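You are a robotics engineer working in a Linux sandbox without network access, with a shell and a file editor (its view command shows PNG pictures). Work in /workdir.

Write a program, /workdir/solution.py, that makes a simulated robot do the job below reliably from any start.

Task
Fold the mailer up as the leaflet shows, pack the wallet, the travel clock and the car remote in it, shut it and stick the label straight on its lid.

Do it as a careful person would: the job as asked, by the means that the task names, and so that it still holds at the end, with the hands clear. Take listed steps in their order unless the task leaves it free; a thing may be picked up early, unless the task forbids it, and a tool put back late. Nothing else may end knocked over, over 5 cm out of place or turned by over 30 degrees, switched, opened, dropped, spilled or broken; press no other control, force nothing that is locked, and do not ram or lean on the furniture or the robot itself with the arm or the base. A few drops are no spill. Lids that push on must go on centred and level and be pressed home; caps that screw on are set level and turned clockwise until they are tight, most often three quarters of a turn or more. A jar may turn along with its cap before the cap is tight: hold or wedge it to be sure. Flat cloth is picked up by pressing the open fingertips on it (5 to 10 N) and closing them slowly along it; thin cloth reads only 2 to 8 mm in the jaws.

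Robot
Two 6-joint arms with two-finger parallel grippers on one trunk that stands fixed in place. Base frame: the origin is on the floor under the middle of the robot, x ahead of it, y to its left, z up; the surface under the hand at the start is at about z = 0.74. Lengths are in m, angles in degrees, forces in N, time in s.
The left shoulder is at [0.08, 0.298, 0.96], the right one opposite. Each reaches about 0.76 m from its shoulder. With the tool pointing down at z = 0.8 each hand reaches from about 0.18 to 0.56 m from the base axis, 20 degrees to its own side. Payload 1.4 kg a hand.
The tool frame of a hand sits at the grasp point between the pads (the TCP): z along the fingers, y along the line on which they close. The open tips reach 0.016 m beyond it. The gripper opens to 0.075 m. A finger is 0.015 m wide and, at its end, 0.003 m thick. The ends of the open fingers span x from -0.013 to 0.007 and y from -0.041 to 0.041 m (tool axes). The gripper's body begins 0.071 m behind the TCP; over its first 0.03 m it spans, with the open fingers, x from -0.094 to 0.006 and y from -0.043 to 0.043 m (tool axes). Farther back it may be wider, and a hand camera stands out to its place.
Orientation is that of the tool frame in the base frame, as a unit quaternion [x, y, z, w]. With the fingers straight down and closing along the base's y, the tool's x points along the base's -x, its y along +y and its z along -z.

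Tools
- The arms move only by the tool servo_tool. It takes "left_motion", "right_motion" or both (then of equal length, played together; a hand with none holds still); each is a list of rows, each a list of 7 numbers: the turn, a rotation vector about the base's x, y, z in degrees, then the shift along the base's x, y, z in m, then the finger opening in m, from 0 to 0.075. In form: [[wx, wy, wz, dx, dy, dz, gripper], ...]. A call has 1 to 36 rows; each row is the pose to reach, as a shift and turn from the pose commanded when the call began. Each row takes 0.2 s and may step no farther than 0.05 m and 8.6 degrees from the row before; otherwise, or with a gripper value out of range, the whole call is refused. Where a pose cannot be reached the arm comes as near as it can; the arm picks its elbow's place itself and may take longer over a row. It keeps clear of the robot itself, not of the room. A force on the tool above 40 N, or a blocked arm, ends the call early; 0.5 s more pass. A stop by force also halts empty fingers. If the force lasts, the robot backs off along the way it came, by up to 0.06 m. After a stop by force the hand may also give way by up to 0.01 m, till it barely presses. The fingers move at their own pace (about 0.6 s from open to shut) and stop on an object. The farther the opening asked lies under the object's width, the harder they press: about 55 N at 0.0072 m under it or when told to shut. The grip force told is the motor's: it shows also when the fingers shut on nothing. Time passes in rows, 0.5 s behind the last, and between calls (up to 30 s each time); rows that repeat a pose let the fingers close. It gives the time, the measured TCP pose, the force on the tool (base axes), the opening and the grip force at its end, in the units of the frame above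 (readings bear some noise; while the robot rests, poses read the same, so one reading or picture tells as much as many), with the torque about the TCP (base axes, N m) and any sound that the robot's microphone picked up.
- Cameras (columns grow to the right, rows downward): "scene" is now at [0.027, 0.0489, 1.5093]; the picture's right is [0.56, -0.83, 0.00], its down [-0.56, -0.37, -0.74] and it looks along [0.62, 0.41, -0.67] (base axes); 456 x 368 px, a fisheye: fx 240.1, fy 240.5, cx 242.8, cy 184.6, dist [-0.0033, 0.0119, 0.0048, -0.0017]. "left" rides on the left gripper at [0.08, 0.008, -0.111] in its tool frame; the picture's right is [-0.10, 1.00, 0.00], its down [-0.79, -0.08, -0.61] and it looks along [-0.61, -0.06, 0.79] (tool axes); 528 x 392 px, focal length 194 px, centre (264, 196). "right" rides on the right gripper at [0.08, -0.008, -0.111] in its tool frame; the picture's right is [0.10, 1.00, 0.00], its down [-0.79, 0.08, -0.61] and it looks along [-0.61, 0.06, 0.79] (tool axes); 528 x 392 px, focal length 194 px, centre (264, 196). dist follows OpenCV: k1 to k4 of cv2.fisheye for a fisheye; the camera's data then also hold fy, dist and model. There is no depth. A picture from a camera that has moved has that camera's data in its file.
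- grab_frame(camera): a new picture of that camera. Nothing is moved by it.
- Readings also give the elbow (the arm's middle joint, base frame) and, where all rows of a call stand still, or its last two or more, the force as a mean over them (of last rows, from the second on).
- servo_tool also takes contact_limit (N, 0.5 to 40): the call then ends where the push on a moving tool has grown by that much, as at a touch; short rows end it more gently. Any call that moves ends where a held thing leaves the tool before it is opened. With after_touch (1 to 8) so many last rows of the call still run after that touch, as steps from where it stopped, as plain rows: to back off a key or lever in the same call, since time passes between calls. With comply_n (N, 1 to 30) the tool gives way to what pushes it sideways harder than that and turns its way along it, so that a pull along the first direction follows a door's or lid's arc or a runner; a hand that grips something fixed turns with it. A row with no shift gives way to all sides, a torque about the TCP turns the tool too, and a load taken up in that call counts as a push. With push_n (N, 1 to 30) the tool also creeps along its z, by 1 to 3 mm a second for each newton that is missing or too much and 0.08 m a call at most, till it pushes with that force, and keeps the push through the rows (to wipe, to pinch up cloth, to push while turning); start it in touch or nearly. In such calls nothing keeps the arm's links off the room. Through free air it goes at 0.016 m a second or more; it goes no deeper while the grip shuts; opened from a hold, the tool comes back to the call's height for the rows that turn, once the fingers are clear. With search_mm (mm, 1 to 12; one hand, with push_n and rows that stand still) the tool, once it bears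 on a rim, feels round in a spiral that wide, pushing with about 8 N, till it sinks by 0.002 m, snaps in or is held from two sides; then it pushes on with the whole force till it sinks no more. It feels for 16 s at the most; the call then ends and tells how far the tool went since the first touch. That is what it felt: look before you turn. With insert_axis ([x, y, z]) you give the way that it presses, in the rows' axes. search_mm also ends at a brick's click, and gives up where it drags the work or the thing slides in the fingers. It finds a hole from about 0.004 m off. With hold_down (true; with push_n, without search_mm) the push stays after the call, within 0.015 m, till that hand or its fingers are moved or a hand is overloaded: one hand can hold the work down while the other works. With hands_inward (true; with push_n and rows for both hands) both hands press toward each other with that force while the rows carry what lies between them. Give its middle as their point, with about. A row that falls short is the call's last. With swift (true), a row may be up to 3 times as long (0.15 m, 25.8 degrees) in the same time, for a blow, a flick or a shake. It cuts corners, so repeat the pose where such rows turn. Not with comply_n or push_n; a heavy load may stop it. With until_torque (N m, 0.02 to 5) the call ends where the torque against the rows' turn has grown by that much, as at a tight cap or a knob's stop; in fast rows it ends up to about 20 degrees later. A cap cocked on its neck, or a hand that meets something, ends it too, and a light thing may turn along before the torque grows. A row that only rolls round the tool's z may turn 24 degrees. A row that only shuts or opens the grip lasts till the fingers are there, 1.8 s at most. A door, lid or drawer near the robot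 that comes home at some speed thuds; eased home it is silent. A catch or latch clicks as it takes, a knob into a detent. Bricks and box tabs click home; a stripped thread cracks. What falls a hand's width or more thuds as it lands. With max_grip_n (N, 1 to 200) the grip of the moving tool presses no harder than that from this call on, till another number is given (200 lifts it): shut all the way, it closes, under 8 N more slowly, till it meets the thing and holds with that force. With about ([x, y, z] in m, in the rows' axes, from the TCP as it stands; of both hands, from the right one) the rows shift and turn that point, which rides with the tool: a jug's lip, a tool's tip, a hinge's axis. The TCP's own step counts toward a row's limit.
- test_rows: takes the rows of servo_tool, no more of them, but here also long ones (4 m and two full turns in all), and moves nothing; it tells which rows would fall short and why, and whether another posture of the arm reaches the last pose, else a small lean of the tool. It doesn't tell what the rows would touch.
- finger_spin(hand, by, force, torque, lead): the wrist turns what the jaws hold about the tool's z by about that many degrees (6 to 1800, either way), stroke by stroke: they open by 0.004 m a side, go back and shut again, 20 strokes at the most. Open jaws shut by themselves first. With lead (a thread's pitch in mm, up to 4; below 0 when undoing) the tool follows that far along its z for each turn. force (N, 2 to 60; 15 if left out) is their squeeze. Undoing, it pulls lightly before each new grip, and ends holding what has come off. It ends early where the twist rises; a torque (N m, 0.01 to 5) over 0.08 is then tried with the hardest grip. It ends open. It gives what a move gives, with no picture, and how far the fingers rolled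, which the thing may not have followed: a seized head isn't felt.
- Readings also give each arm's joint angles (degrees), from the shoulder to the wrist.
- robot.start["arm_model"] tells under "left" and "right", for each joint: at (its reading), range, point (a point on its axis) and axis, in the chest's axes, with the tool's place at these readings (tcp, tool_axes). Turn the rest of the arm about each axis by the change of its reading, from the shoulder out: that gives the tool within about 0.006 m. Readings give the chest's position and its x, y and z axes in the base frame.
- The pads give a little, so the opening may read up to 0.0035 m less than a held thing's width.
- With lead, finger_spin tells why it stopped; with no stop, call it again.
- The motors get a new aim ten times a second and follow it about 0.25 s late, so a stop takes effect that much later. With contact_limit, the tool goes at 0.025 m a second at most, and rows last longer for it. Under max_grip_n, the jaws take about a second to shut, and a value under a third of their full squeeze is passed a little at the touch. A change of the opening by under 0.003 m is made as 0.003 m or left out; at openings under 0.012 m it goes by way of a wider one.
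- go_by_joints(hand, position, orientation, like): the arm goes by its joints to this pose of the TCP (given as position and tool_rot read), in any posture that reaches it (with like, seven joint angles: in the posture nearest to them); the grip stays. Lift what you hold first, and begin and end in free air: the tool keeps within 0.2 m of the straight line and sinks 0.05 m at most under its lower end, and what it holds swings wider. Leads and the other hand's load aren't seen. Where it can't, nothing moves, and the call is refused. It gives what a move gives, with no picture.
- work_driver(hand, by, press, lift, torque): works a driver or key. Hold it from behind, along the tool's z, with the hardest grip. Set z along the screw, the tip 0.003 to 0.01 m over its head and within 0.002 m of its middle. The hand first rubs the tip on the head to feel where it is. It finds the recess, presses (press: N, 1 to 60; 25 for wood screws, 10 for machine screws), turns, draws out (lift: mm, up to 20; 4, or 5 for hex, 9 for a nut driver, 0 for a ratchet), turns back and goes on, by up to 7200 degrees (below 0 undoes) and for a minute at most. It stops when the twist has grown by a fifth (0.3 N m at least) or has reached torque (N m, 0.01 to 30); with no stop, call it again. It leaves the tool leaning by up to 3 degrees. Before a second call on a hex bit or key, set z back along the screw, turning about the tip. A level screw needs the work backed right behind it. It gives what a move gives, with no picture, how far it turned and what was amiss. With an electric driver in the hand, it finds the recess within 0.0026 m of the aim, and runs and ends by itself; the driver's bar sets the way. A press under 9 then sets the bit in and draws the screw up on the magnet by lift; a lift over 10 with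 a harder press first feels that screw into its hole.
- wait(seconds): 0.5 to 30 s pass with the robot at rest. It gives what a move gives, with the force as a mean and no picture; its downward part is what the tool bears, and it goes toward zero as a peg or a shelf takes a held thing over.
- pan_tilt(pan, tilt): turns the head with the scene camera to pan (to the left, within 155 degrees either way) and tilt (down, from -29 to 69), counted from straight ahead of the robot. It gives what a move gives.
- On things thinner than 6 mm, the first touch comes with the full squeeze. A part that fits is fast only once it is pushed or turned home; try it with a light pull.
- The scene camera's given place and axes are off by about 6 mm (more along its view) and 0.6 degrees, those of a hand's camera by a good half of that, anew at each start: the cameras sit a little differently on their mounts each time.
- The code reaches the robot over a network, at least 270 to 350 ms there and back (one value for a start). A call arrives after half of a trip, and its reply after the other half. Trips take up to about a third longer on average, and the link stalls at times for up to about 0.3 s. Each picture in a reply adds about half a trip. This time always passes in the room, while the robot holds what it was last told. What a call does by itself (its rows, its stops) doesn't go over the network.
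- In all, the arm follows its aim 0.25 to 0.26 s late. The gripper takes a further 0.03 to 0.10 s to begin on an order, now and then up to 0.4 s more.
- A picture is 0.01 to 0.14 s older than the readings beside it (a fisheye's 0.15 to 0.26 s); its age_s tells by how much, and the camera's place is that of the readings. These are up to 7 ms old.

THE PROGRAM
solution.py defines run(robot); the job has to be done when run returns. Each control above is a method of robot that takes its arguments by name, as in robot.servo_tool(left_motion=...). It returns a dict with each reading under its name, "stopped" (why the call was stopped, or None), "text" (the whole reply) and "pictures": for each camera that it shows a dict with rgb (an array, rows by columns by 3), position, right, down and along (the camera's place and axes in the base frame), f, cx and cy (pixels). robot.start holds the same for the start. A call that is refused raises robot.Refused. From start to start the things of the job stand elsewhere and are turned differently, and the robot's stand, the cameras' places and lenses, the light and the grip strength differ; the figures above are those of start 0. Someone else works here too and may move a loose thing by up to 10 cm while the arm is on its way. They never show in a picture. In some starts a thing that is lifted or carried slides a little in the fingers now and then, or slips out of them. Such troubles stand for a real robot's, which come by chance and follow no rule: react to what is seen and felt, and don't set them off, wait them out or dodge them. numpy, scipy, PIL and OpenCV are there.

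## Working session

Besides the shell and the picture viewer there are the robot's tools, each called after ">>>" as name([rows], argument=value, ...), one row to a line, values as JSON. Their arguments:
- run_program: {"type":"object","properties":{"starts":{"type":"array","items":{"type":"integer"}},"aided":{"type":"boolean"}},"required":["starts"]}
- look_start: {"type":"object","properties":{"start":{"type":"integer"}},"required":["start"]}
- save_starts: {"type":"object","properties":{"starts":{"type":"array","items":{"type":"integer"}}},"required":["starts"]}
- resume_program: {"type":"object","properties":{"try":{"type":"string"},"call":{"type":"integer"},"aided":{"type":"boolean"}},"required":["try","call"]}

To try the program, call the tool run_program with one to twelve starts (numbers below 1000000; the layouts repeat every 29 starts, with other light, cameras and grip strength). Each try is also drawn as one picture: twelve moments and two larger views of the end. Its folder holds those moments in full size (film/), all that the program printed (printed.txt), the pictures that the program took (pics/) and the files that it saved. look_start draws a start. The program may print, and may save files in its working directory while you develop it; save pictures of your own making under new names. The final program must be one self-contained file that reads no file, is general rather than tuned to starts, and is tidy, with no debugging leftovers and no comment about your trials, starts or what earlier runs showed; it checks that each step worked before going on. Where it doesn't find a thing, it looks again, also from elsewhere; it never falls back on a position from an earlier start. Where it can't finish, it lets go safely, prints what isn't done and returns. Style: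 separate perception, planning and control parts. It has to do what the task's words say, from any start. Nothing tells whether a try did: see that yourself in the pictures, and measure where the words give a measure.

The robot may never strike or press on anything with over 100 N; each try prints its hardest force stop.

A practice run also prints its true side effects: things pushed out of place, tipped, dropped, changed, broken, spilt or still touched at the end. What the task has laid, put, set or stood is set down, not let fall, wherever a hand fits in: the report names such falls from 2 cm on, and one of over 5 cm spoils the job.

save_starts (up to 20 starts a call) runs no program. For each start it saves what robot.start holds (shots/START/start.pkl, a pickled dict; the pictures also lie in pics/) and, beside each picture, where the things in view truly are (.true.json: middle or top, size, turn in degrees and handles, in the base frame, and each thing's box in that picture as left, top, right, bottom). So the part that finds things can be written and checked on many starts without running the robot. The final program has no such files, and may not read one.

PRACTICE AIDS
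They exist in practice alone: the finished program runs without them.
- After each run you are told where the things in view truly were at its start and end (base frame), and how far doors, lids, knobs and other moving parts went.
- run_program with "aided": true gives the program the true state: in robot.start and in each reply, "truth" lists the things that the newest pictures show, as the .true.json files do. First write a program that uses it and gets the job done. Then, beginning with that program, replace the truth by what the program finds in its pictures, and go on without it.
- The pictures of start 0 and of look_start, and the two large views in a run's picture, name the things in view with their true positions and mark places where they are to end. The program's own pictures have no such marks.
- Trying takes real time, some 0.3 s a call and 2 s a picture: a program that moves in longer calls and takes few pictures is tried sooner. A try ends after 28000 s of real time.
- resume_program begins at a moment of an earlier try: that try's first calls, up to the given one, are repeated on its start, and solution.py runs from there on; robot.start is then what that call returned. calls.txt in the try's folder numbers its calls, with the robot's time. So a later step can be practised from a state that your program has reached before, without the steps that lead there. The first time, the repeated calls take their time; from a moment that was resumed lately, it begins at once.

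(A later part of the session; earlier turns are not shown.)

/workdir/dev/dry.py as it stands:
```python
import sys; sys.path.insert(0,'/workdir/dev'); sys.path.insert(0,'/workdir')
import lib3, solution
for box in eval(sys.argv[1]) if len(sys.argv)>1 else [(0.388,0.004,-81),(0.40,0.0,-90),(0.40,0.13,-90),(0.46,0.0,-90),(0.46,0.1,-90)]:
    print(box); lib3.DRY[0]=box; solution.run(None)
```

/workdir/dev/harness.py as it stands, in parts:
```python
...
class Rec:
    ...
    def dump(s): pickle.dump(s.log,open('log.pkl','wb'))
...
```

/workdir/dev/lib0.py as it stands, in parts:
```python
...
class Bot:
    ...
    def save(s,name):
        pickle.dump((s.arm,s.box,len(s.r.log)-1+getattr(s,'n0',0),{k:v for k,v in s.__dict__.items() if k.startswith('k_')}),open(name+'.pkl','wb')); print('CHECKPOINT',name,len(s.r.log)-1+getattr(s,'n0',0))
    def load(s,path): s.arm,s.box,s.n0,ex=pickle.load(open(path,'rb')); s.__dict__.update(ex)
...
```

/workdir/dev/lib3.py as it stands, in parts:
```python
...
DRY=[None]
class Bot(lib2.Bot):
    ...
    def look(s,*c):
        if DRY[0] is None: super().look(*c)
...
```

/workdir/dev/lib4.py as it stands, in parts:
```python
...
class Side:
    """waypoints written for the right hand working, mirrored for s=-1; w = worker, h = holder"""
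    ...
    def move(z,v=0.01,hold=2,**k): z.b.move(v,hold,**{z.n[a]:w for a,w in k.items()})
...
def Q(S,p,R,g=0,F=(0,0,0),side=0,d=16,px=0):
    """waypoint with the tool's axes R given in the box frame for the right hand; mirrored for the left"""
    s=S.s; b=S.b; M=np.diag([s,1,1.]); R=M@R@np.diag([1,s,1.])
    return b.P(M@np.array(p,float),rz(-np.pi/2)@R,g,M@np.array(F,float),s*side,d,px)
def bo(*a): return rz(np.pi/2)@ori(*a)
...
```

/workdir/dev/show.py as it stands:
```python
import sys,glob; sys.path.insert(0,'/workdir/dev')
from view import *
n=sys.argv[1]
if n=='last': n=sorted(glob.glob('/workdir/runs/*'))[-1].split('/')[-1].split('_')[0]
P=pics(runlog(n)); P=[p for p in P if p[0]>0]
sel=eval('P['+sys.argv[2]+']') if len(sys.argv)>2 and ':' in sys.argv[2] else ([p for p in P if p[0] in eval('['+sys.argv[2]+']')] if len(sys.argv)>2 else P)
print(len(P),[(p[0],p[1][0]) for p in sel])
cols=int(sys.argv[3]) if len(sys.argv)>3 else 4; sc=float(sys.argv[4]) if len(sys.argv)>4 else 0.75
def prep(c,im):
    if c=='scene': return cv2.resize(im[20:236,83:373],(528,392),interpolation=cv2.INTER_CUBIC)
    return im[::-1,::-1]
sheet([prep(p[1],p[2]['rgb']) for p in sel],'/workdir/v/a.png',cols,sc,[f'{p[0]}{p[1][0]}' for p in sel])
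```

>>> resume_program(try="052_start11", call=139, aided=true)

```text
start 11: the program ran to its end; ended at 425 s after 17 calls; force stops 0; side effects: post box left inner is still touched; picture: runs/056_start11/film.png
truly, at the start (base frame, m): mailer middle [0.388, 0.004, 0.741], turned -81.0 degrees; wallet middle [0.401, 0.49, 0.748], turned 153.0 degrees; mailer inside top [0.392, 0.005, 0.743], turned -81.0 degrees; travel clock middle [0.325, 0.33, 0.748], turned 50.0 degrees; car remote middle [0.535, -0.195, 0.748], turned 34.0 degrees; label middle [0.376, -0.354, 0.815], turned -106.0 degrees; mailer left inner wall middle [0.355, 0.213, 0.741], turned to -0.0 degrees (shut 90.0, open 0.0); mailer left wall top middle [0.361, 0.175, 0.741], turned to -0.0 degrees (shut 90.0, open 0.0); mailer left outer wall middle [0.367, 0.137, 0.741], turned to -0.0 degrees (shut 90.0, open 0.0); label feeder middle [0.422, -0.367, 0.777], turned -106.0 degrees; mailer left back ear middle [0.451, 0.133, 0.741], turned to 0.0 degrees (shut 90.0, open 0.0); mailer left front ear middle [0.288, 0.107, 0.741], turned to -0.0 degrees (shut 90.0, open 0.0); mailer left lid wing middle [0.534, 0.142, 0.741], turned to 0.0 degrees (shut 90.0, open 0.0); mailer back wall middle [0.471, 0.018, 0.741], turned to -0.0 degrees (shut 90.0, open 0.0); mailer front wall middle [0.305, -0.009, 0.741], turned to 0.0 degrees (shut 90.0, open 0.0); mailer lid middle [0.553, 0.031, 0.741], turned to -0.0 degrees (shut 90.0, open 0.0)
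truly, at the end (base frame, m): mailer middle [0.409, 0.034, 0.742], turned -89.0 degrees; wallet middle [0.401, 0.49, 0.748], turned 153.0 degrees; mailer inside top [0.413, 0.034, 0.743], turned -89.0 degrees; travel clock middle [0.325, 0.33, 0.748], turned 50.0 degrees; car remote middle [0.535, -0.195, 0.748], turned 34.0 degrees; label middle [0.376, -0.354, 0.815], turned -106.0 degrees; mailer left inner wall middle [0.405, 0.222, 0.774], turned to 70.7 degrees (shut 90.0, open 0.0); mailer left wall top middle [0.406, 0.207, 0.741], turned to 0.2 degrees (shut 90.0, open 0.0); mailer right inner wall middle [0.411, -0.075, 0.813], turned to 72.8 degrees (shut 90.0, open 0.0); mailer left outer wall middle [0.406, 0.168, 0.742], turned to -0.2 degrees (shut 90.0, open 0.0); mailer right wall top middle [0.411, -0.109, 0.8], turned to 39.8 degrees (shut 90.0, open 0.0); mailer right lid wing middle [0.482, -0.078, 0.857], turned to 1.3 degrees (shut 90.0, open 0.0); mailer right front ear middle [0.378, -0.062, 0.778], turned to 89.4 degrees (shut 90.0, open 0.0); mailer left front ear middle [0.352, 0.15, 0.775], turned to -1.2 degrees (shut 90.0, open 0.0); mailer left back ear middle [0.463, 0.151, 0.775], turned to -1.3 degrees (shut 90.0, open 0.0); mailer right back ear middle [0.445, -0.063, 0.779], turned to 82.7 degrees (shut 90.0, open 0.0)
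truly, parts that move: mailer left inner wall turns from 90 (shut) to 0 (open) degrees: -0 at the start, -0 to 70.9 on the way, 70.7 at the end; mailer left wall top turns from 90 (shut) to 0 (open) degrees: -0 at the start, -0 to 5 on the way, 0.2 at the end; mailer left outer wall turns from 90 (shut) to 0 (open) degrees: -0 at the start, -3.8 to 0.6 on the way, -0.2 at the end; mailer left back ear turns from 90 (shut) to 0 (open) degrees: 0 at the start, -1.3 to 0 on the way, -1.3 at the end; mailer left front ear turns from 90 (shut) to 0 (open) degrees: -0 at the start, -1.2 to -0 on the way, -1.2 at the end; mailer left lid wing turns from 90 (shut) to 0 (open) degrees: 0 at the start, 0 to 0 on the way, 0 at the end; mailer back wall turns from 90 (shut) to 0 (open) degrees: -0 at the start, -0 to -0 on the way, -0 at the end; mailer front wall turns from 90 (shut) to 0 (open) degrees: 0 at the start, 0 to 0 on the way, 0 at the end
over r [53  3 67] [ 3 -1  2] bw=78 fw=81 liw=71 rbe=88 rfe=91 riw=104 row=86 rwt=10 [0 1 2] 0 0
STOP stopped in row 4 (right hand): the held thing left the tool;
14 r [86 18 33] [-1 -2  2] bw=78 fw=81 liw=71 rbe=90 rfe=90 riw=121 row=90 rwt=51 [0 1 2] 0 0
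    0.0141 {}
CHECKPOINT loose 144
z18 f2 r [85 20 19] [-1  0  4] bw=78 fw=81 liw=71 rbe=90 rfe=90 riw=121 row=90 rwt=53 [0 1 2] 0 0
    0.0141 {}
z12 f4 r [85 18 14] [ 1 -2  8] bw=78 fw=81 liw=71 rbe=90 rfe=90 riw=120 row=90 rwt=55 [0 1 2] 0 0
    0.0139 {}
z12 f10 r [85 17 12] [-1 -1 13] bw=78 fw=81 liw=71 rbe=89 rfe=89 riw=112 row=90 rwt=64 [0 1 2] 0 0
    0.0138 {}
z12 f18 r [86 13  8] [-1  0 22] bw=78 fw=81 liw=71 low=-2 lwt=2 rbe=89 rfe=89 riw=106 row=90 rwt=70 [0 1 2] 0 1
    0.0138 {}
z12 f26 r [88  8  2] [-1  1 28] bw=78 fw=81 liw=71 low=-4 lwt=3 rbe=89 rfe=89 riw=106 row=90 rwt=70 [0 1 3] 0 1
    0.0138 {}
shut r [96  8  2] [-1  1 29] bw=78 fw=81 liw=71 low=-2 rbe=89 rfe=89 riw=111 row=90 rwt=70 [0 1 2] 0 0
    0.0083 {}
rest r [ 82   0 110] [ 0  1 -2] bw=78 fw=81 liw=71 rbe=83 rfe=89 riw=73 rwt=40 [0 1 2] 0 0
CHECKPOINT rolled 156
```

```bash
cd /workdir; cat dev/lib0.py dev/lib1.py dev/kin.py dev/geo.py
```

```text
"""experiment library"""
import numpy as np, cv2, pickle, time
from scipy.optimize import least_squares
from scipy.spatial.transform import Rotation as Rot
from kin import *
from harness import Rec, orient, mat, rv
import flatfit as ff
from util import camR, project, ray, onplane
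np.set_printoptions(suppress=True,linewidth=200,precision=3)
CAM={h:(mat(D(v)),np.array([0.08,0.008*SIDE[h],-0.111])) for h,v in (('left',[-28.47,-31.35,91.76]),('right',[-30.6,-27.71,81.09]))}
K=np.array([194.55,263.5,195.5,0]); SAG=D([0,0.05,0.05,0.48,1.1,1.1]); TZ=0.74
def grav(h,a):
    p,R,P,A=chain(h,a)
    C=np.array([(P[1]+P[2])/2,(P[2]+P[3])/2,(P[3]+P[4])/2,P[4],P[4]+R@[0.005,0,0.08]]); m=np.array([1.47,0.98,0.47,0.4,0.7])*9.81
    out=np.zeros(6)
    for j in range(1,6):
        d=m[j-1:]@(C[j-1:]-P[j]); out[j]=-d[1]*A[j,0]+d[0]*A[j,1]
    return out
class Arm:
    def __init__(s,h): s.h=h; s.x=np.zeros(18); s.b0=np.array([0.06,0.3*SIDE[h],0.96]); s.cmd=None; s.g=0.075; s.goal=None
    def pose(s,a,x=None,tau=None):
        x=s.x if x is None else x
        p,T=fk(s.h,a+D(x[:6])+SAG*(grav(s.h,a) if tau is None else tau)); B=mat(D(x[12:15]))
        return B@(p-s.b0)+s.b0+x[15:18]/1000,B@T
    def cam(s,a,x=None,tau=None):
        x=s.x if x is None else x
        p,T=s.pose(a,x,tau); return T@mat(D(x[6:9]))@CAM[s.h][0],p+T@(CAM[s.h][1]+x[9:12]/1000)
    def solve(s,p,R,F=None):
        if F is not None:
            a,m=s.solve(p,R); t,T,P,A=chain(s.h,a); t=t+T@[0,0,0.016]
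            return a+(np.cross(t-P,F)*A).sum(1)/STIFF,m
        B=mat(D(s.x[12:15])); a,m=ik(s.h,B.T@(np.asarray(p)-s.b0-s.x[15:18]/1000)+s.b0,B.T@R)
        a=a-D(s.x[:6]); return a-SAG*grav(s.h,a),m
STIFF=np.array([80,80,80,16,11.5,11.])
PRIOR=np.r_[0.7,1,1,1.5,1.5,3,[.25]*3,[3.5]*3,[.5]*3,[5]*3]
class Bot:
    def __init__(s,robot):
        s.r=Rec(robot); s.last=robot.start; s.arm={h:Arm(h) for h in SIDE}; s.box=np.zeros(3)
    def save(s,name):
        pickle.dump((s.arm,s.box,len(s.r.log)-1+getattr(s,'n0',0),{k:v for k,v in s.__dict__.items() if k.startswith('k_')}),open(name+'.pkl','wb')); print('CHECKPOINT',name,len(s.r.log)-1+getattr(s,'n0',0))
    def load(s,path): s.arm,s.box,s.n0,ex=pickle.load(open(path,'rb')); s.__dict__.update(ex)
    def q(s,h):
        a=ik(h,np.array(s.last[h+'_position']),Rot.from_quat(s.last[h+'_tool_rot']).as_matrix())[0]
        return 0.5*(a+joints(h,s.last[h+'_joint angles']))
    def anchor(s,h,p,R):
        s.last=s.r.go_by_joints(hand=h,position=list(map(float,p)),orientation=Rot.from_matrix(R).as_quat().tolist()); s.arm[h].cmd=ik(h,np.array(p),R)[0]; s.arm[h].goal=(np.array(p,float),R)
    def play(s,paths,hold=1,**kw):
        """paths: hand -> list of (joint angles, grip)"""
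        n=max(len(v) for v in paths.values())+hold
        paths={h:list(v)+[v[-1]]*(n-len(v)) for h,v in paths.items()}
        for i in range(0,n,36):
            args={}
            for h,v in paths.items():
                p0,R0=fk(h,s.arm[h].cmd); rows=[]
                for a,g in v[i:i+36]:
                    p,R=fk(h,a); rows.append([*map(float,np.degrees(rv(R@R0.T))),*map(float,p-p0),float(g)])
                args[h+'_motion']=rows; s.arm[h].cmd,s.arm[h].g=v[i:i+36][-1]
            s.last=s.r.servo_tool(**args,**kw)
            if s.last['stopped']:
                if 'held thing' not in s.last['stopped']: raise RuntimeError(s.last['stopped'])
                print('STOP',s.last['stopped'][:60]); back={}
                for h,A in s.arm.items():
                    a=ik(h,np.array(s.last[h+'_position']),Rot.from_quat(s.last[h+'_tool_rot']).as_matrix())[0]; back[h]=[(a+(A.cmd-a)*k/5,A.g) for k in range(1,6)]; A.cmd=a
                Bot.play(s,back)
            for k in s.last:
                if not k.startswith(('left_','right_','chest','head pan','stopped','text','time_s','truth','pictures')) and 'joints allow' not in k: print('NOTE',k,s.last[k])
                if 'out of reach' in k: raise RuntimeError(k)
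        return s.last
    def jpath(s,h,p,R,g=None,v=0.04):
        A=s.arm[h]; a0=A.cmd; a1,m=A.solve(p,R); g=A.g if g is None else g
        if m<0: print('UNREACHABLE',h,p,np.degrees(a1))
        for n in range(1,100):
            Q=[a0+(a1-a0)*i/n for i in range(n+1)]; P=[fk(h,a) for a in Q]
            if all(np.linalg.norm(P[i][0]-P[i+1][0])<v and np.linalg.norm(rv(P[i][1]@P[i+1][1].T))<D(8) for i in range(n)): break
        A.goal=(np.array(p,float),R); return [(a,g) for a in Q[1:]]
    def lpath(s,h,way,v=0.01,w=6,g=None):
        A=s.arm[h]; out=[]; g=A.g if g is None else g
        for wp in way:
            p,R=wp[:2]; g=wp[2] if len(wp)>2 and wp[2] is not None else g; F0=getattr(A,'F',np.zeros(3)); F=np.array(wp[3],float) if len(wp)>3 else np.zeros(3); A.F=F
            p0,R0=A.goal; p=np.array(p,float); d=rv(R@R0.T); n=max(1,int(np.ceil(max(np.linalg.norm(p-p0)/v,np.linalg.norm(d)/D(w),np.linalg.norm(F-F0)/2.5))))
            for i in range(1,n+1):
                a,m=A.solve(p0+(p-p0)*i/n,mat(d*i/n)@R0,F0+(F-F0)*i/n); out.append((a,g))
                if m<0: print('UNREACHABLE',h,p,np.degrees(a))
            A.goal=(p,R)
        return out
    def go(s,h,p,R,g=None): return s.play({h:s.jpath(h,p,R,g)},2)
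    def line(s,h,way,v=0.01,g=None,hold=2,**kw): return s.play({h:s.lpath(h,way,v,g=g)},hold,**kw)
    def pic(s,c):
        p=s.r.grab_frame(camera=c)['pictures'][c]
        if c in SIDE: p['q']=s.q(c); p['pose']=s.arm[c].cam(p['q'])
        p['tools']={h:s.arm[h].pose(s.q(h))+(s.last[h+'_width'],) for h in SIDE}; p['box']=s.box.copy()
        return p
    def calibrate(s,box):
        s.box=np.array(box,float); P,N=ff.samples(); obs=[]; rng=np.random.default_rng(0)
        M=rz(box[2]); c=np.array([box[0],box[1],TZ]); mid=c+M@[0,0.05,0]
        for h in SIDE:
            sd=SIDE[h]; s.go(h,[0.33,0.15*sd,0.97],DOWN)
            for tilt,az,yaw,z in [(0,0,0,.95),(35,-90,-30,.9),(35,0,0,.97),(20,-45,-120,.92),(30,60,-90,.9),(10,180,-45,.88),(40,-120,-70,.95),(25,-45,45,.95)]:
                R=orient(tilt,az*sd,yaw*sd); v=R@[-0.2,0,0.98]; p=mid+v*(z-TZ)/v[2]-R@[0.05,0,0]; p[2]=z
                if s.arm[h].solve(p,R)[1]<0.05: print('skip',h,tilt,az,yaw); continue
                s.go(h,p,R); pc=s.pic(h); Rc,o=pc['pose']
                Rc,o,good,q,n,r=ff.fitpose(pc['rgb'],M.T@Rc,M.T@(o-c),K,P,N)
                if good.sum()>120 and r.std()<0.5: obs.append((h,pc['q'],Rc,o,grav(h,pc['q'])))
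                else: print('bad fit',good.sum(),r.std())
            s.go(h,[0.33,0.15*sd,0.97],DOWN); s.go(h,[0.25,0.45*sd,1.0],orient(0,0,30*sd))
        def res(x):
            M=rz(box[2]+x[38]/1000); c=np.array([box[0]+x[36]/1000,box[1]+x[37]/1000,TZ]); out=[]
            for h,a,Rc,o,tau in obs:
                R2,o2=s.arm[h].cam(a,x[:18] if h=='left' else x[18:36],tau)
                out+=list((o2-M@o-c)*1000/0.45)+list(np.degrees(rv(R2@(M@Rc).T))/0.07)
            return np.r_[out,x[:18]/PRIOR,x[18:36]/PRIOR,x[36:]/np.array(s.boxprior)]
        x=least_squares(res,np.zeros(39)).x; print('cal',len(obs),res(x)[:-39].std(),x[36:]); print(x[:18]); print(x[18:36])
        s.arm['left'].x=x[:18]; s.arm['right'].x=x[18:36]; s.box=s.box+x[36:]/1000
        for h in SIDE: s.arm[h].goal=s.arm[h].pose(s.arm[h].cmd)
    boxprior=[0.5,0.5,3]
    def W(s,p): return rz(s.box[2])@(np.array(p,float)/1000)+[s.box[0],s.box[1],TZ]
    def B(s,p): return rz(s.box[2]).T@(p-np.array([s.box[0],s.box[1],TZ]))*1000
    def tip(s,h,pb,tilt,az,yaw,pt=(0,0,0.016)):
        """tool pose with tool point pt at the box-frame point pb (mm); az, yaw in the frame in which the box stands at -90"""
        R=rz(s.box[2]+np.pi/2)@orient(tilt,az,yaw); return s.W(pb)-R@np.array(pt),R
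    def where(s,h,pt=(0,0,0.016)):
        p,R=s.arm[h].pose(s.q(h)); return s.B(p+R@np.array(pt)).round(1)
    def rep(s,h,tag=''):
        A=s.arm[h]; print(tag,h[0],'cmd',s.B(A.goal[0]+A.goal[1]@[0,0,0.016]).round(1),'is',s.where(h),'dq',np.degrees(s.q(h)-A.cmd).round(2),'F',(rz(s.box[2]).T@s.last.get(h+'_mean force',s.last[h+'_contact_force'])).round(1),'w',s.last[h+'_width'])
    def truth(s):
        print('  truth',' '.join(''.join(w[0] for w in t['name'].split()[1:])+'=%.0f'%t['now'] for t in s.last.get('truth',[]) if abs(t.get('now',0))>0.6),[(t['centre'],t['yaw'],t['tilt']) for t in s.last.get('truth',[]) if t['name']=='mailer'])
"""experiment library, with friction feed-forward"""
from lib0 import *
import lib0
LAG=D([0.15,0.28,0.24,0.17,0.22,0.2])
class Bot(lib0.Bot):
    verbose=False
    def play(s,paths,hold=1,**kw):
        out={}
        for h,v in paths.items():
            A=s.arm[h]; des=getattr(A,'des',A.cmd); sg=getattr(A,'sg',np.zeros(6)); o=[]
            for it in v:
                a,g=it[:2]; a0=it[2] if len(it)>2 else a
                sg=np.clip(sg+(a0-des)/D(0.08),-1,1); des=a0; o.append((a+sg*LAG,g))
            A.des,A.sg=des,sg; out[h]=o
        return super().play(out,hold,**kw)
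    def lpath(s,h,way,v=0.01,w=6,g=None):
        A=s.arm[h]; out=[]; g=A.g if g is None else g
        for wp in way:
            p,R=wp[:2]; g=wp[2] if len(wp)>2 and wp[2] is not None else g; F0=getattr(A,'F',np.zeros(3)); F=np.array(wp[3],float) if len(wp)>3 else np.zeros(3); A.F=F
            p0,R0=A.goal; p=np.array(p,float); d=rv(R@R0.T); n=max(1,int(np.ceil(max(np.linalg.norm(p-p0)/v,np.linalg.norm(d)/D(w),np.linalg.norm(F-F0)/2.5)-1e-6)))
            for i in range(1,n+1):
                pi,Ri=p0+(p-p0)*i/n,mat(d*i/n)@R0
                a,m=A.solve(pi,Ri,F0+(F-F0)*i/n); out.append((a,g,A.solve(pi,Ri)[0]))
                if m<0: raise RuntimeError('UNREACHABLE %s %s %s'%(h,p,np.degrees(a).round()))
            A.goal=(p,R)
        return out
    def Fb(s,f): return rz(s.box[2])@np.array(f,float)
    def rep(s,h,tag=''):
        A=s.arm[h]; print(tag,h[0],'cmd',s.B(A.goal[0]+A.goal[1]@[0,0,0.016]).round(1),'is',s.where(h),'F',(rz(s.box[2]).T@s.last.get(h+'_mean force',s.last[h+'_contact_force'])).round(1),'w',s.last[h+'_width'],s.last.get('sound',''))
    def ang(s):
        return {''.join(w[0] for w in t['name'].split()[1:]):t['now'] for t in s.last.get('truth',[]) if 'now' in t}
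import numpy as np
from scipy.spatial.transform import Rotation as Rot
SIDE={'left':1,'right':-1}
def rx(a): c,s=np.cos(a),np.sin(a); return np.array([[1,0,0],[0,c,-s],[0,s,c]])
def ry(a): c,s=np.cos(a),np.sin(a); return np.array([[c,0,s],[0,1,0],[-s,0,c]])
def rz(a): c,s=np.cos(a),np.sin(a); return np.array([[c,-s,0],[s,c,0],[0,0,1]])
D=np.radians
UP=0.264; FORE=np.array([-0.06,0,0.245]); WR=0.074; TOOL=np.array([0.0443,0,0.1662])
LO=D([-148,-88,2,-88,-88,-118]); HI=D([148,118,175,88,88,118])
def joints(hand,q):
    s=SIDE[hand]; return D([-s*q[0],q[1],q[3],q[4],-s*(q[5]-90),-s*q[6]])
def chain(hand,a):
    R=rz(a[0]); p0=np.array([0.06,0.3*SIDE[hand],0.96]); P=[p0]; A=[R[:,2]]
    p=p0+R@[0.02,0,0]; P.append(p); A.append(R[:,1]); R=R@ry(a[1])
    p=p+R@[0,0,UP]; P.append(p); A.append(R[:,1]); R=R@ry(a[2])
    p=p+R@FORE; P.append(p); A.append(R[:,1]); R=R@ry(a[3])
    p=p+R@[0,0,WR]; P.append(p); A.append(R[:,0]); R=R@rx(a[4])
    P.append(p); A.append(R[:,2]); R=R@rz(a[5])
    return p+R@TOOL,R,np.array(P),np.array(A)
def fk(hand,a): return chain(hand,a)[:2]
def ik(hand,p,R):
    w=np.asarray(p)-R@TOOL-[0.06,0.3*SIDE[hand],0.96]
    a0=np.arctan2(w[1],w[0]); M=rz(-a0)@R
    a4=-np.arcsin(np.clip(M[1,2],-1,1)); th=np.arctan2(M[0,2],M[2,2])%(2*np.pi); a5=np.arctan2(M[1,0],M[1,1])
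    u=np.hypot(w[0],w[1])-0.02-WR*np.sin(th); v=w[2]-WR*np.cos(th)
    L=np.linalg.norm(FORE); d=np.hypot(u,v); c=(d*d-UP*UP-L*L)/(2*UP*L)
    e=np.arccos(np.clip(c,-1,1)); a1=np.arctan2(u,v)-np.arctan2(L*np.sin(e),UP+L*np.cos(e)); a2=e+np.arctan2(0.06,0.245)
    a=np.array([a0,a1,a2,th-a1-a2,a4,a5])
    margin=min(np.min(a-LO),np.min(HI-a),(UP+L-d)*10)
    return a,margin
DOWN=np.diag([-1.,1,-1])
"""articulated mailer and clearance checks (mm, box frame)"""
import numpy as np
from kin import *
from harness import orient, mat, rv
from clear import armparts, pair, handparts
def mirror(P): return [(-x,y) for x,y in P[::-1]]
def rect(x0,x1,y0,y1): return [(x0,y0),(x1,y0),(x1,y1),(x0,y1)]
EAR=[(95,52.5),(140.6,57),(140.6,102.5),(115.6,117.2),(95,118.7)]
WING=[(87,123),(110,128.2),(120,134.2),(130.3,142.2),(140.6,152.3),(149.6,163.5),(149.6,186.9),(87,209)]
# name: parent, hinge point, axis, outline
PAN={'base':(None,None,None,rect(-98,98,-49,49)),
 'fw':('base',(0,-49),(-1,0),rect(-95,95,-120.7,-49)),
 'bw':('base',(0,49),(1,0),rect(-95,95,49,120)),
 'l':('bw',(0,120),(1,0),rect(-87,87,120,215)),
 'tf':('l',(0,215),(1,0),[(-83,215),(83,215),(83,260),(77,274.5),(63,280.5),(-63,280.5),(-77,274.5),(-83,260)])}
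for k,s in (('r',1),('l',-1)):
    m=(lambda P:P) if s>0 else mirror
    PAN[k+'fe']=('fw',(95*s,0),(0,-s),m([(x,-y) for x,y in EAR[::-1]]))
    PAN[k+'be']=('bw',(95*s,0),(0,-s),m(EAR))
    PAN[k+'lw']=('l',(87*s,0),(0,-s),m(WING))
    PAN[k+'ow']=('base',(98*s,0),(0,-s),m(rect(98,170,-51,51)))
    PAN[k+'wt']=(k+'ow',(170*s,0),(0,-s),m(rect(170,176,-47,47)))
    PAN[k+'iw']=(k+'wt',(176*s,0),(0,-s),m([(176,-47),(246.2,-43.6),(249,0),(246.2,43.6),(176,47)]))
def frames(ang,R0=np.eye(3),t0=np.zeros(3)):
    F={}
    for k,(par,h,ax,_) in PAN.items():
        if par is None: F[k]=(R0,t0); continue
        R=mat(np.array([*ax,0.])*D(ang.get(k,0))); h=np.array([*h,1.5]); Rp,tp=F[par]; F[k]=(Rp@R,Rp@(h-R@h)+tp)
    return F
def on(ang,k,x,y,z=1.5):
    R,t=frames(ang)[k]; return R@[x,y,z]+t
EDG={}
for k,v in PAN.items():
    P=np.array(v[3],float); d=np.roll(P,-1,0)-P; n=np.stack([d[:,1],-d[:,0]],1); n/=np.linalg.norm(n,axis=1,keepdims=True); EDG[k]=(n,(n*P).sum(1))
def pdist(F,k,P):
    R,t=F[k]; Q=(P-t)@R; n,c=EDG[k]; a=(Q[:,:2]@n.T-c).max(1); b=abs(Q[:,2]-1.5)-1.5
    return np.hypot(np.maximum(a,0),np.maximum(b,0))
class Scene:
    def __init__(s,box): s.box=np.array(box,float); s.M=rz(D(box[2])); s.c=np.array([box[0],box[1],0.74])
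    def arm(s,h,p,tilt,az,yaw,g=0,side=0,px=0,pz=16,F=None):
        R=rz(D(s.box[2]+90))@(orient(tilt,az,yaw) if np.isscalar(tilt) else tilt); tip=s.M@np.array(p)/1000+s.c
        a,m=ik(h,tip-R@np.array([px,side*g/2,pz])/1000,R); A=armparts(h,a,g/1000)
        return dict(h=h,a=a,m=m,parts=A,tip=tip)
    def vsbox(s,A,F,skip=(),near=22):
        best=(99,'','')
        for part,P in A['parts'].items():
            if part in('upper',): continue
            Q=(P-s.c)@s.M*1000; far=np.linalg.norm(P-A['tip'],axis=1)*1000>near
            if part[0]=='f' and part!='fore': far=((P-A['tip'])@fk(A['h'],A['a'])[1][:,2])<-near/1000
            if far.any(): best=min(best,(Q[far,2].min(),part,'table'))
            for k in F:
                q=Q[far] if k in skip else Q
                if len(q): best=min(best,(pdist(F,k,q).min(),part,k))
        return best
def plat(A):
    best=(99,'')
    for k,P in A['parts'].items():
        if k=='upper': continue
        front=0.14 if k=='cam' else 0.165
        d=np.linalg.norm(np.maximum(0,np.maximum(P-[front,0.45,0.89],[-1,-0.45,0.8]-P)),axis=1).min()*1000; best=min(best,(d,k))
    return best
def fmt(t): return '%.0f'%t[0]+':'+'/'.join(t[1:])
def draw(S,arms,F,views=((-60,25),(0,89),(0,5),(-90,5)),size=400):
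    import cv2
    out=[]
    for az,el in views:
        V=(rz(D(az))@rx(-D(el))); im=np.full((size,size,3),255,np.uint8); sc=size/620
        def pr(Q): X=(np.asarray(Q,float)-[0,30,90])@V; return np.stack([size/2+sc*X[...,0],size/2-sc*X[...,2]],-1)
        for A,c in zip(arms,((220,120,120),(120,120,220))):
            for P in A['parts'].values():
                u=pr((P-S.c)@S.M*1000).astype(int); u=u[((u>=0)&(u<size)).all(1)]; im[u[:,1],u[:,0]]=c
        for k,(R,t) in F.items():
            cv2.polylines(im,[(pr(np.array([(x,y,1.5) for x,y in PAN[k][3]])@R.T+t)*8).astype(np.int32)],True,(0,0,0),1,cv2.LINE_AA,3)
        out.append(im)
    return np.hstack(out)
def ori(fwd,side,yaw,head=0):
    """yaw about the vertical, then leaning to the right by side, then tips forward by fwd, then turned by head"""
    return rz(D(head))@ry(-D(fwd))@rx(D(side))@rz(D(yaw))@DOWN
def check(boxes,steps):
    """steps: (tag, frames, [(hand, p, R, g, side, pz, skip)...])"""
    for tag,F,hands in steps:
        worst={}
        for box in boxes:
            S=Scene(box); A=[S.arm(h,p,R,0,0,g,sd,0,pz) for h,p,R,g,sd,pz,_ in hands]
            def put(k,v): worst[k]=min(worst.get(k,(1e9,)),v)
            for a,hh in zip(A,hands):
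                lim=np.minimum(a['a']-LO,HI-a['a']); j=lim.argmin()
                put(a['h'][0]+'m',(np.degrees(a['m']),'J%d'%(j+1) if lim[j]<=a['m']+1e-9 else 'far')); put(a['h'][0]+'p',plat(a)); put(a['h'][0]+'b',S.vsbox(a,F,hh[6],28))
            if len(A)>1: put('aa',pair(A[0]['parts'],A[1]['parts']))
        print(tag,*[k+'='+fmt(v) for k,v in worst.items() if v[0]<(40 if k!='aa' else 100)])
```

```bash
cd /workdir; cat dev/res.sh; cat dev/harness.py dev/util.py dev/clear.py; ls runs/056_start11/pics runs/056_start11/film; sh dev/res.sh
```

```text
cd /workdir; rm -f v/a.png; python3 dev/show.py last "${1:-0:20}" ${2:-4} ${3:-0.75} 2>&1 >/dev/null | tail -1
import numpy as np, pickle, time, traceback
from scipy.spatial.transform import Rotation as Rot
from kin import *
class Rec:
    def __init__(s,robot):
        s.r=robot; s.start=robot.start; s.Refused=robot.Refused; s.log=[('start',{},robot.start)]
    def __getattr__(s,n):
        f=getattr(s.r,n)
        def g(**k):
            r=f(**k); s.log.append((n,k,r)); return r
        return g
    def dump(s): pickle.dump(s.log,open('log.pkl','wb'))
def rv(R): return Rot.from_matrix(R).as_rotvec()
def mat(v): return Rot.from_rotvec(v).as_matrix()
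def orient(tilt,az,yaw):
    """tool down, turned by yaw about the vertical, then tipped by tilt so that the tips point toward azimuth az"""
    ax=np.array([np.sin(D(az)),-np.cos(D(az)),0]); return mat(ax*D(tilt))@rz(D(yaw))@DOWN
import numpy as np, cv2, pickle, json
from scipy.spatial.transform import Rotation as Rot
def load(s): return pickle.load(open(f'/workdir/shots/{s}/start.pkl','rb'))
def truth(s):
    T={}
    for c in ['scene','left','right']:
        for t in json.load(open(f'/workdir/shots/{s}/pics/000_{c}.true.json'))['things']: T[t['name']]=t
    return T
def camR(p):
    R=np.array([p['right'],p['down'],p['along']],float).T
    u,_,v=np.linalg.svd(R); return u@v
def project(p,P):
    P=np.asarray(P,float); X=(P-np.asarray(p['position']))@camR(p)
    if p.get('model')=='fisheye':
        r=np.hypot(X[...,0],X[...,1]); th=np.arctan2(r,X[...,2]); k=p['dist']
        d=th*(1+k[0]*th**2+k[1]*th**4+k[2]*th**6+k[3]*th**8)/np.maximum(r,1e-9)
        return np.stack([p['f']*d*X[...,0]+p['cx'],p['fy']*d*X[...,1]+p['cy']],-1)
    z=np.maximum(X[...,2],1e-6)
    return np.stack([p['f']*X[...,0]/z+p['cx'],p['f']*X[...,1]/z+p['cy']],-1)
def ray(p,uv):
    uv=np.asarray(uv,float)
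    x=(uv[...,0]-p['cx'])/p['f']; y=(uv[...,1]-p['cy'])/p.get('fy',p['f'])
    if p.get('model')=='fisheye':
        d=np.hypot(x,y); th=d.copy(); k=p['dist']
        for _ in range(10): th=d/(1+k[0]*th**2+k[1]*th**4+k[2]*th**6+k[3]*th**8)
        s=np.sin(th)/np.maximum(d,1e-9); v=np.stack([x*s,y*s,np.cos(th)],-1)
    else: v=np.stack([x,y,np.ones_like(x)],-1)
    return v@camR(p).T
def onplane(p,uv,z):
    v=ray(p,uv); o=np.asarray(p['position']); return o+v*((z-o[2])/v[...,2])[...,None]
def topview(p,z=0.741,x0=0.05,x1=0.95,y0=-0.75,y1=0.75,res=0.002):
    xs=np.arange(x1,x0,-res); ys=np.arange(y1,y0,-res)
    X,Y=np.meshgrid(xs,ys,indexing='ij'); uv=project(p,np.stack([X,Y,np.full_like(X,z)],-1)).astype(np.float32)
    return cv2.remap(p['rgb'],uv[...,0],uv[...,1],cv2.INTER_CUBIC)
import numpy as np
from scipy.spatial import cKDTree
from kin import *
def boxpts(lo,hi,step=8):
    g=[np.linspace(a,b,max(2,int(np.ceil((b-a)/step))+1)) for a,b in zip(lo,hi)]
    P=np.stack(np.meshgrid(*g,indexing='ij'),-1).reshape(-1,3); return P[((P==lo)|(P==hi)).any(1)]
def cyl(a,b,r,step=10):
    a,b=np.array(a,float),np.array(b,float); L=np.linalg.norm(b-a); t=(b-a)/L; u=np.cross(t,[0,1,0.01]); u/=np.linalg.norm(u); v=np.cross(t,u)
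    n=max(4,int(2*np.pi*r/step)); an=np.arange(n)*2*np.pi/n; ring=np.outer(np.cos(an),u)+np.outer(np.sin(an),v)
    return np.concatenate([a+t*s+r*ring for s in np.linspace(0,L,max(2,int(L/step)+1))]+[e+r*0.5*ring for e in (a,b)])
def finger():
    P=[]
    for s,x0,x1,t in zip(S:=np.arange(0,77,4.),np.interp(S,[0,56,68,76],[-7,-52,-95,-95]),np.interp(S,[0,76],[6,10]),np.interp(S,[0,20,40,55,66,76],[3,7,12,18,25,25])):
        for x in np.linspace(x0,x1,max(3,int((x1-x0)/6))): P+=[(x,0,16-s),(x,t,16-s)]
    return np.array(P)
FING=finger()
def handparts(h,g):
    g=g*1000; s=SIDE[h]
    return {'f+':FING+[0,g/2,0],'f-':FING*[1,-1,1]-[0,g/2,0],'rail':boxpts([-94,-43,-86],[8,43,-60]),'motor':np.r_[cyl([-44,0,-86],[-44,0,-192],28),boxpts([-92,-18,-106],[-72,18,-86])],
      'cam':np.r_[cyl([-20,0,-116],[80,8*s,-116],4),boxpts([70,8*s-12,-128],[96,8*s+12,-104])]}
def armparts(h,a,g):
    p,T,P,A=chain(h,a); out={k:v/1000@T.T+p for k,v in handparts(h,g).items()}
    R4=rz(a[0])@ry(a[1]+a[2]+a[3]); R3=rz(a[0])@ry(a[1]+a[2])
    out['j5']=cyl([-95,0,0],[-25,0,0],29)/1000@R4.T+P[4]
    out['j4']=np.r_[cyl([0,-35,0],[0.1,35,0],32),cyl([-10,0,0],[-60,0,60],25)]/1000@R4.T+P[3]
    out['fore']=cyl([-60,0,0],[-60,0,245],32,15)/1000@R3.T+P[2]
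    out['upper']=cyl(P[1]*1000,P[2]*1000,40,20)/1000
    return out
def pair(pa,pb):
    na=[k for k in pa for _ in pa[k]]; nb=[k for k in pb for _ in pb[k]]
    d,j=cKDTree(np.concatenate(list(pb.values()))).query(np.concatenate(list(pa.values())),distance_upper_bound=0.08); i=d.argmin()
    return (d[i]*1000,na[i],nb[j[i]]) if np.isfinite(d[i]) else (80,'','')
def platform(pa):
    best=(80,'')
    for k,P in pa.items():
        if k=='upper': continue
        d=np.linalg.norm(np.maximum(0,np.maximum(P-[0.14,0.45,0.89],[-1,-0.45,0.8]-P)),axis=1).min()*1000; best=min(best,(d,k))
    return best
runs/056_start11/film:
00_383s.png
01_383s.png
02_383s.png
03_405s.png
04_405s.png
05_405s.png
06_405s.png
07_405s.png
08_405s.png
09_425s.png
10_425s.png
11_425s.png

runs/056_start11/pics:
186_right.json
186_right.png
199_right.json
199_right.png
203_right.json
203_right.png
204_left.json
204_left.png
```

View /workdir/v/a.png

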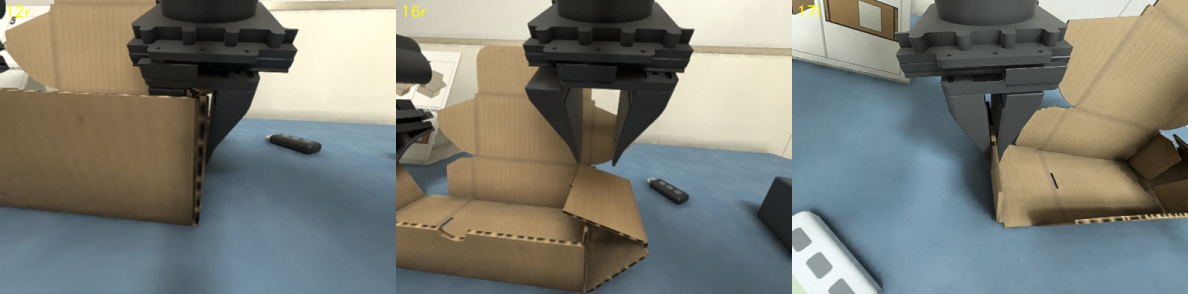

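```bash
cd /workdir; cat > solution.py <<'EOF'
import sys; sys.path.insert(0,'/workdir/dev')
from lib4 import *
def run(robot):
    b=Bot(robot); b.load('/workdir/runs/056_start11/loose.pkl'); R,L=Side(b,1),Side(b,-1)
    def extra(): 
        if not DRY[0]: print('   ',b.last['right_width'],{k:v for k,v in b.last.items() if v and not k.startswith(('left','right','chest','head','text','truth','pict','time'))})
    try:
        st=dict(fw=81,bw=79,liw=72,rfe=90,rbe=90); b.exp=st; b.skip=('liw','rbe','rfe')
        K=lambda x,z,g,f=0,fw=44: Q(R,[x,-26,z],bo(fw,0,0),g,(0,0,-f),d=76,px=8)
        b.move(0.004,r=[K(95,88,14)]); b.move(r=[K(95,88,11)],hold=3); b.st('tilt','r'); extra()
        for z,f in((76,3),(75,12),(75,20),(75,28),(75,35)):
            b.move(0.003,r=[K(95,z,11,f)],hold=3); b.st('z%d f%d'%(z,f),'r'); extra()
        b.look('r')
        b.move(r=[K(95,75,0,35)],hold=6); b.st('shut','r'); extra()
        b.move(r=[K(95,75,14,35)],hold=6); b.st('open','r'); extra()
        b.move(r=[K(95,75,0,35)],hold=6); b.st('shut','r'); extra()
        b.move(r=[K(95,75,0)]); b.move(r=[K(95,80,30)],hold=4); b.move(r=[K(95,160,30)]); b.st('rest','r'); b.look('r','l'); b.save('rolled')
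    finally: b.r.dump()
EOF
python3 dev/dry.py "[(0.409,0.035,-89)]"
```

```text
(0.409, 0.035, -89)
   tilt lb=0:f+/liw rb=4:f-/rbe
   z76 f3 lb=0:f+/liw rb=4:f+/rbe
   z75 f12 lb=0:f+/liw rb=4:f+/rbe
   z75 f20 lb=0:f+/liw rb=4:f+/rbe
   z75 f28 ro=6:offset lb=0:f+/liw rb=4:f+/rbe
   z75 f35 ro=-26:offset lb=0:f+/liw rb=4:f+/rbe
   shut ro=-26:offset lb=0:f+/liw rb=0:f+/rbe
   open ro=-26:offset lb=0:f+/liw rb=5:f+/rbe
   shut ro=-26:offset lb=0:f+/liw rb=0:f+/rbe
   rest ro=-15:offset lb=0:f+/liw rb=0:f+/rbe
```

>>> resume_program(try="056_start11", call=144, aided=true)

```text
start 11: the program ran to its end; ended at 439 s after 18 calls; force stops 0; side effects: post box left inner is still touched; picture: runs/057_start11/film.png
truly, at the start (base frame, m): mailer middle [0.388, 0.004, 0.741], turned -81.0 degrees; wallet middle [0.401, 0.49, 0.748], turned 153.0 degrees; mailer inside top [0.392, 0.005, 0.743], turned -81.0 degrees; travel clock middle [0.325, 0.33, 0.748], turned 50.0 degrees; car remote middle [0.535, -0.195, 0.748], turned 34.0 degrees; label middle [0.376, -0.354, 0.815], turned -106.0 degrees; mailer left inner wall middle [0.355, 0.213, 0.741], turned to -0.0 degrees (shut 90.0, open 0.0); mailer left wall top middle [0.361, 0.175, 0.741], turned to -0.0 degrees (shut 90.0, open 0.0); mailer left outer wall middle [0.367, 0.137, 0.741], turned to -0.0 degrees (shut 90.0, open 0.0); label feeder middle [0.422, -0.367, 0.777], turned -106.0 degrees; mailer left back ear middle [0.451, 0.133, 0.741], turned to 0.0 degrees (shut 90.0, open 0.0); mailer left front ear middle [0.288, 0.107, 0.741], turned to -0.0 degrees (shut 90.0, open 0.0); mailer left lid wing middle [0.534, 0.142, 0.741], turned to 0.0 degrees (shut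 90.0, open 0.0); mailer back wall middle [0.471, 0.018, 0.741], turned to -0.0 degrees (shut 90.0, open 0.0); mailer front wall middle [0.305, -0.009, 0.741], turned to 0.0 degrees (shut 90.0, open 0.0); mailer lid middle [0.553, 0.031, 0.741], turned to -0.0 degrees (shut 90.0, open 0.0)
truly, at the end (base frame, m): mailer middle [0.411, 0.034, 0.742], turned -88.0 degrees; wallet middle [0.401, 0.49, 0.748], turned 153.0 degrees; mailer inside top [0.415, 0.034, 0.743], turned -88.0 degrees; travel clock middle [0.325, 0.33, 0.748], turned 50.0 degrees; car remote middle [0.535, -0.195, 0.748], turned 34.0 degrees; label middle [0.376, -0.354, 0.815], turned -106.0 degrees; mailer left inner wall middle [0.406, 0.221, 0.774], turned to 70.8 degrees (shut 90.0, open 0.0); mailer left wall top middle [0.406, 0.206, 0.741], turned to 0.0 degrees (shut 90.0, open 0.0); mailer right wall top middle [0.413, -0.062, 0.814], turned to 72.4 degrees (shut 90.0, open 0.0); mailer right lid wing middle [0.483, -0.077, 0.857], turned to 1.3 degrees (shut 90.0, open 0.0); mailer left outer wall middle [0.407, 0.168, 0.742], turned to -0.1 degrees (shut 90.0, open 0.0); mailer right inner wall middle [0.413, -0.058, 0.78], turned to 106.8 degrees (shut 90.0, open 0.0); mailer right back ear middle [0.447, -0.061, 0.779], turned to 89.4 degrees (shut 90.0, open 0.0); mailer right outer wall middle [0.413, -0.065, 0.777], turned to 89.7 degrees (shut 90.0, open 0.0); mailer left front ear middle [0.353, 0.149, 0.775], turned to -1.2 degrees (shut 90.0, open 0.0); mailer left back ear middle [0.463, 0.152, 0.775], turned to -1.3 degrees (shut 90.0, open 0.0)
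truly, parts that move: mailer left inner wall turns from 90 (shut) to 0 (open) degrees: -0 at the start, -0 to 70.8 on the way, 70.8 at the end; mailer left wall top turns from 90 (shut) to 0 (open) degrees: -0 at the start, -0 to 5.1 on the way, 0 at the end; mailer left outer wall turns from 90 (shut) to 0 (open) degrees: -0 at the start, -4.6 to 0.7 on the way, -0.1 at the end; mailer left back ear turns from 90 (shut) to 0 (open) degrees: 0 at the start, -1.3 to 0 on the way, -1.3 at the end; mailer left front ear turns from 90 (shut) to 0 (open) degrees: -0 at the start, -1.2 to -0 on the way, -1.2 at the end; mailer left lid wing turns from 90 (shut) to 0 (open) degrees: 0 at the start, 0 to 0 on the way, 0 at the end; mailer back wall turns from 90 (shut) to 0 (open) degrees: -0 at the start, -0 to -0 on the way, -0 at the end; mailer front wall turns from 90 (shut) to 0 (open) degrees: 0 at the start, 0 to 0 on the way, 0 at the end
STOP stopped in row 3 (right hand): the held thing left the tool;
STOP stopped in row 6 (right hand): the held thing left the tool;
tilt r [ 95 -33  83] [-2 -1 -1] bw=78 fw=81 liw=70 rbe=90 rfe=90 riw=120 row=90 rwt=57 [0 2 2] 0 0
    0.0109 {}
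z76 f3 r [ 95 -31  74] [ 0 -1  3] bw=78 fw=81 liw=71 rbe=90 rfe=90 riw=120 row=90 rwt=58 [0 2 2] 0 0
    0.0109 {}
z75 f12 r [ 95 -32  71] [ 0 -3 13] bw=78 fw=81 liw=71 rbe=90 rfe=90 riw=113 row=90 rwt=65 [0 2 2] 0 0
    0.0106 {}
z75 f20 r [ 95 -33  69] [ 0 -1 21] bw=78 fw=81 liw=71 rbe=89 rfe=90 riw=110 row=90 rwt=69 [0 2 2] 0 0
    0.0106 {}
z75 f28 r [ 97 -37  63] [-1 -2 27] bw=78 fw=81 liw=71 rbe=89 rfe=89 riw=109 row=90 rwt=70 [0 2 2] 0 0
    0.0106 {}
z75 f35 r [ 97 -38  61] [-1 -2 35] bw=78 fw=81 liw=71 rbe=89 rfe=89 riw=108 row=90 rwt=70 [0 3 2] 1 0
    0.0106 {}
shut r [ 98 -38  61] [-1 -2 34] bw=78 fw=81 liw=71 rbe=90 rfe=90 riw=112 row=90 rwt=68 [0 3 2] 1 0
    0.0083 {}
open r [ 97 -38  61] [-1 -2 33] bw=79 fw=81 liw=71 low=-5 lwt=3 rbe=89 rfe=89 riw=102 row=90 rwt=78 [0 3 4] 1 1
    0.0142 {}
shut r [ 98 -38  60] [ 0 -4 34] bw=79 fw=81 liw=71 rbe=90 rfe=89 riw=102 row=90 rwt=78 [0 3 2] 1 0
    0.0085 {}
rest r [ 95 -26 160] [ 0  0 -2] bw=80 fw=81 liw=71 rbe=89 riw=107 row=90 rwt=73 [0 3 2] 1 0
CHECKPOINT rolled 162
```

```bash
cd /workdir; python3 - <<'EOF'
import pickle
L=pickle.load(open('runs/057_start11/log.pkl','rb'))
for i,(n,k,r) in enumerate(L):
    ks=[x for x in r if not x.startswith(('left','right','chest','head','text','truth','pict','time','stopped'))]
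    print(i,n,r.get('time_s'),r.get('stopped'),ks,[l for l in r.get('text','').split('\n') if 'click' in l or 'sound' in l or 'hear' in l])
print(L[13][2]['text'])
EOF
cat runs/057_start11/calls.txt | tail -22 | cut -c1-150; sh dev/res.sh 0:20 3 1
```

```text
0 start 402.5 None ['arm_model'] []
1 servo_tool 404.5 None [] []
2 servo_tool 406.6 stopped in row 3 (right hand): the held thing left the tool; the commanded pose is now the measured one [] []
3 servo_tool 408.9 stopped in row 6 (right hand): the held thing left the tool; the commanded pose is now the measured one [] []
4 servo_tool 410.9 None [] []
5 servo_tool 413.1 None [] []
6 servo_tool 415.3 None [] []
7 servo_tool 417.6 None [] []
8 servo_tool 419.8 None [] []
9 servo_tool 421.8 None [] []
10 grab_frame None None ['taken'] []
11 servo_tool 424.7 None [] []
12 servo_tool 427.2 None [] []
13 servo_tool 429.6 None [] []
14 servo_tool 433.6 None [] []
15 servo_tool 435.4 None [] []
16 servo_tool 438.3 None [] []
17 grab_frame None None ['taken'] []
18 grab_frame None None ['taken'] []
time_s: 429.6
left_position: [0.4052, 0.2255, 0.781]
left_tool_rot: [0.0, 0.987, -0.16, -0.004]
left_contact_force: [-1.0, -1.0, 9.9]
left_mean force: [-1.05, -0.42, 10.49]
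left_ft_torque: [-0.22, -0.24, 0.19]
left_width: 0.0021
left_gripper_force: 55.5
left_joint angles: [3.3, 39.7, 0.0, 100.8, 39.0, 71.6, 3.3]
left_elbow: [0.248, 0.2892, 1.1629]
right_position: [0.4177, -0.0575, 0.7663]
right_tool_rot: [-0.039, 0.926, -0.006, 0.376]
right_contact_force: [-3.3, 0.4, 34.6]
right_mean force: [-3.55, 0.02, 34.19]
right_ft_torque: [-0.04, 1.36, -0.03]
right_width: 0.0085
right_gripper_force: 55.8
right_joint angles: [41.6, 34.6, 0.0, 122.3, -13.6, 116.7, 27.8]
right_elbow: [0.187, -0.1871, 1.1771]
right joints allow a turn about the tool's z of: [90.0, -150.0]
chest position: [-0.0008, 0.0, 0.9601]
chest axes: [[1.0, 0.0, 0.0007], [0.0, 1.0, 0.0], [-0.0007, 0.0, 1.0]]
head pan, tilt: [0.1, 61.9]
141 394.0 s servo_tool
142 398.6 s servo_tool
143 400.5 s servo_tool
144 402.5 s servo_tool
145 404.5 s servo_tool
146 406.6 s servo_tool
147 408.9 s servo_tool
148 410.9 s servo_tool
149 413.1 s servo_tool
150 415.3 s servo_tool
151 417.6 s servo_tool
152 419.8 s servo_tool
153 421.8 s servo_tool
154 422.1 s grab_frame
155 424.7 s servo_tool
156 427.2 s servo_tool
157 429.6 s servo_tool
158 433.6 s servo_tool
159 435.4 s servo_tool
160 438.3 s servo_tool
161 438.6 s grab_frame
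162 439.0 s grab_frame
```

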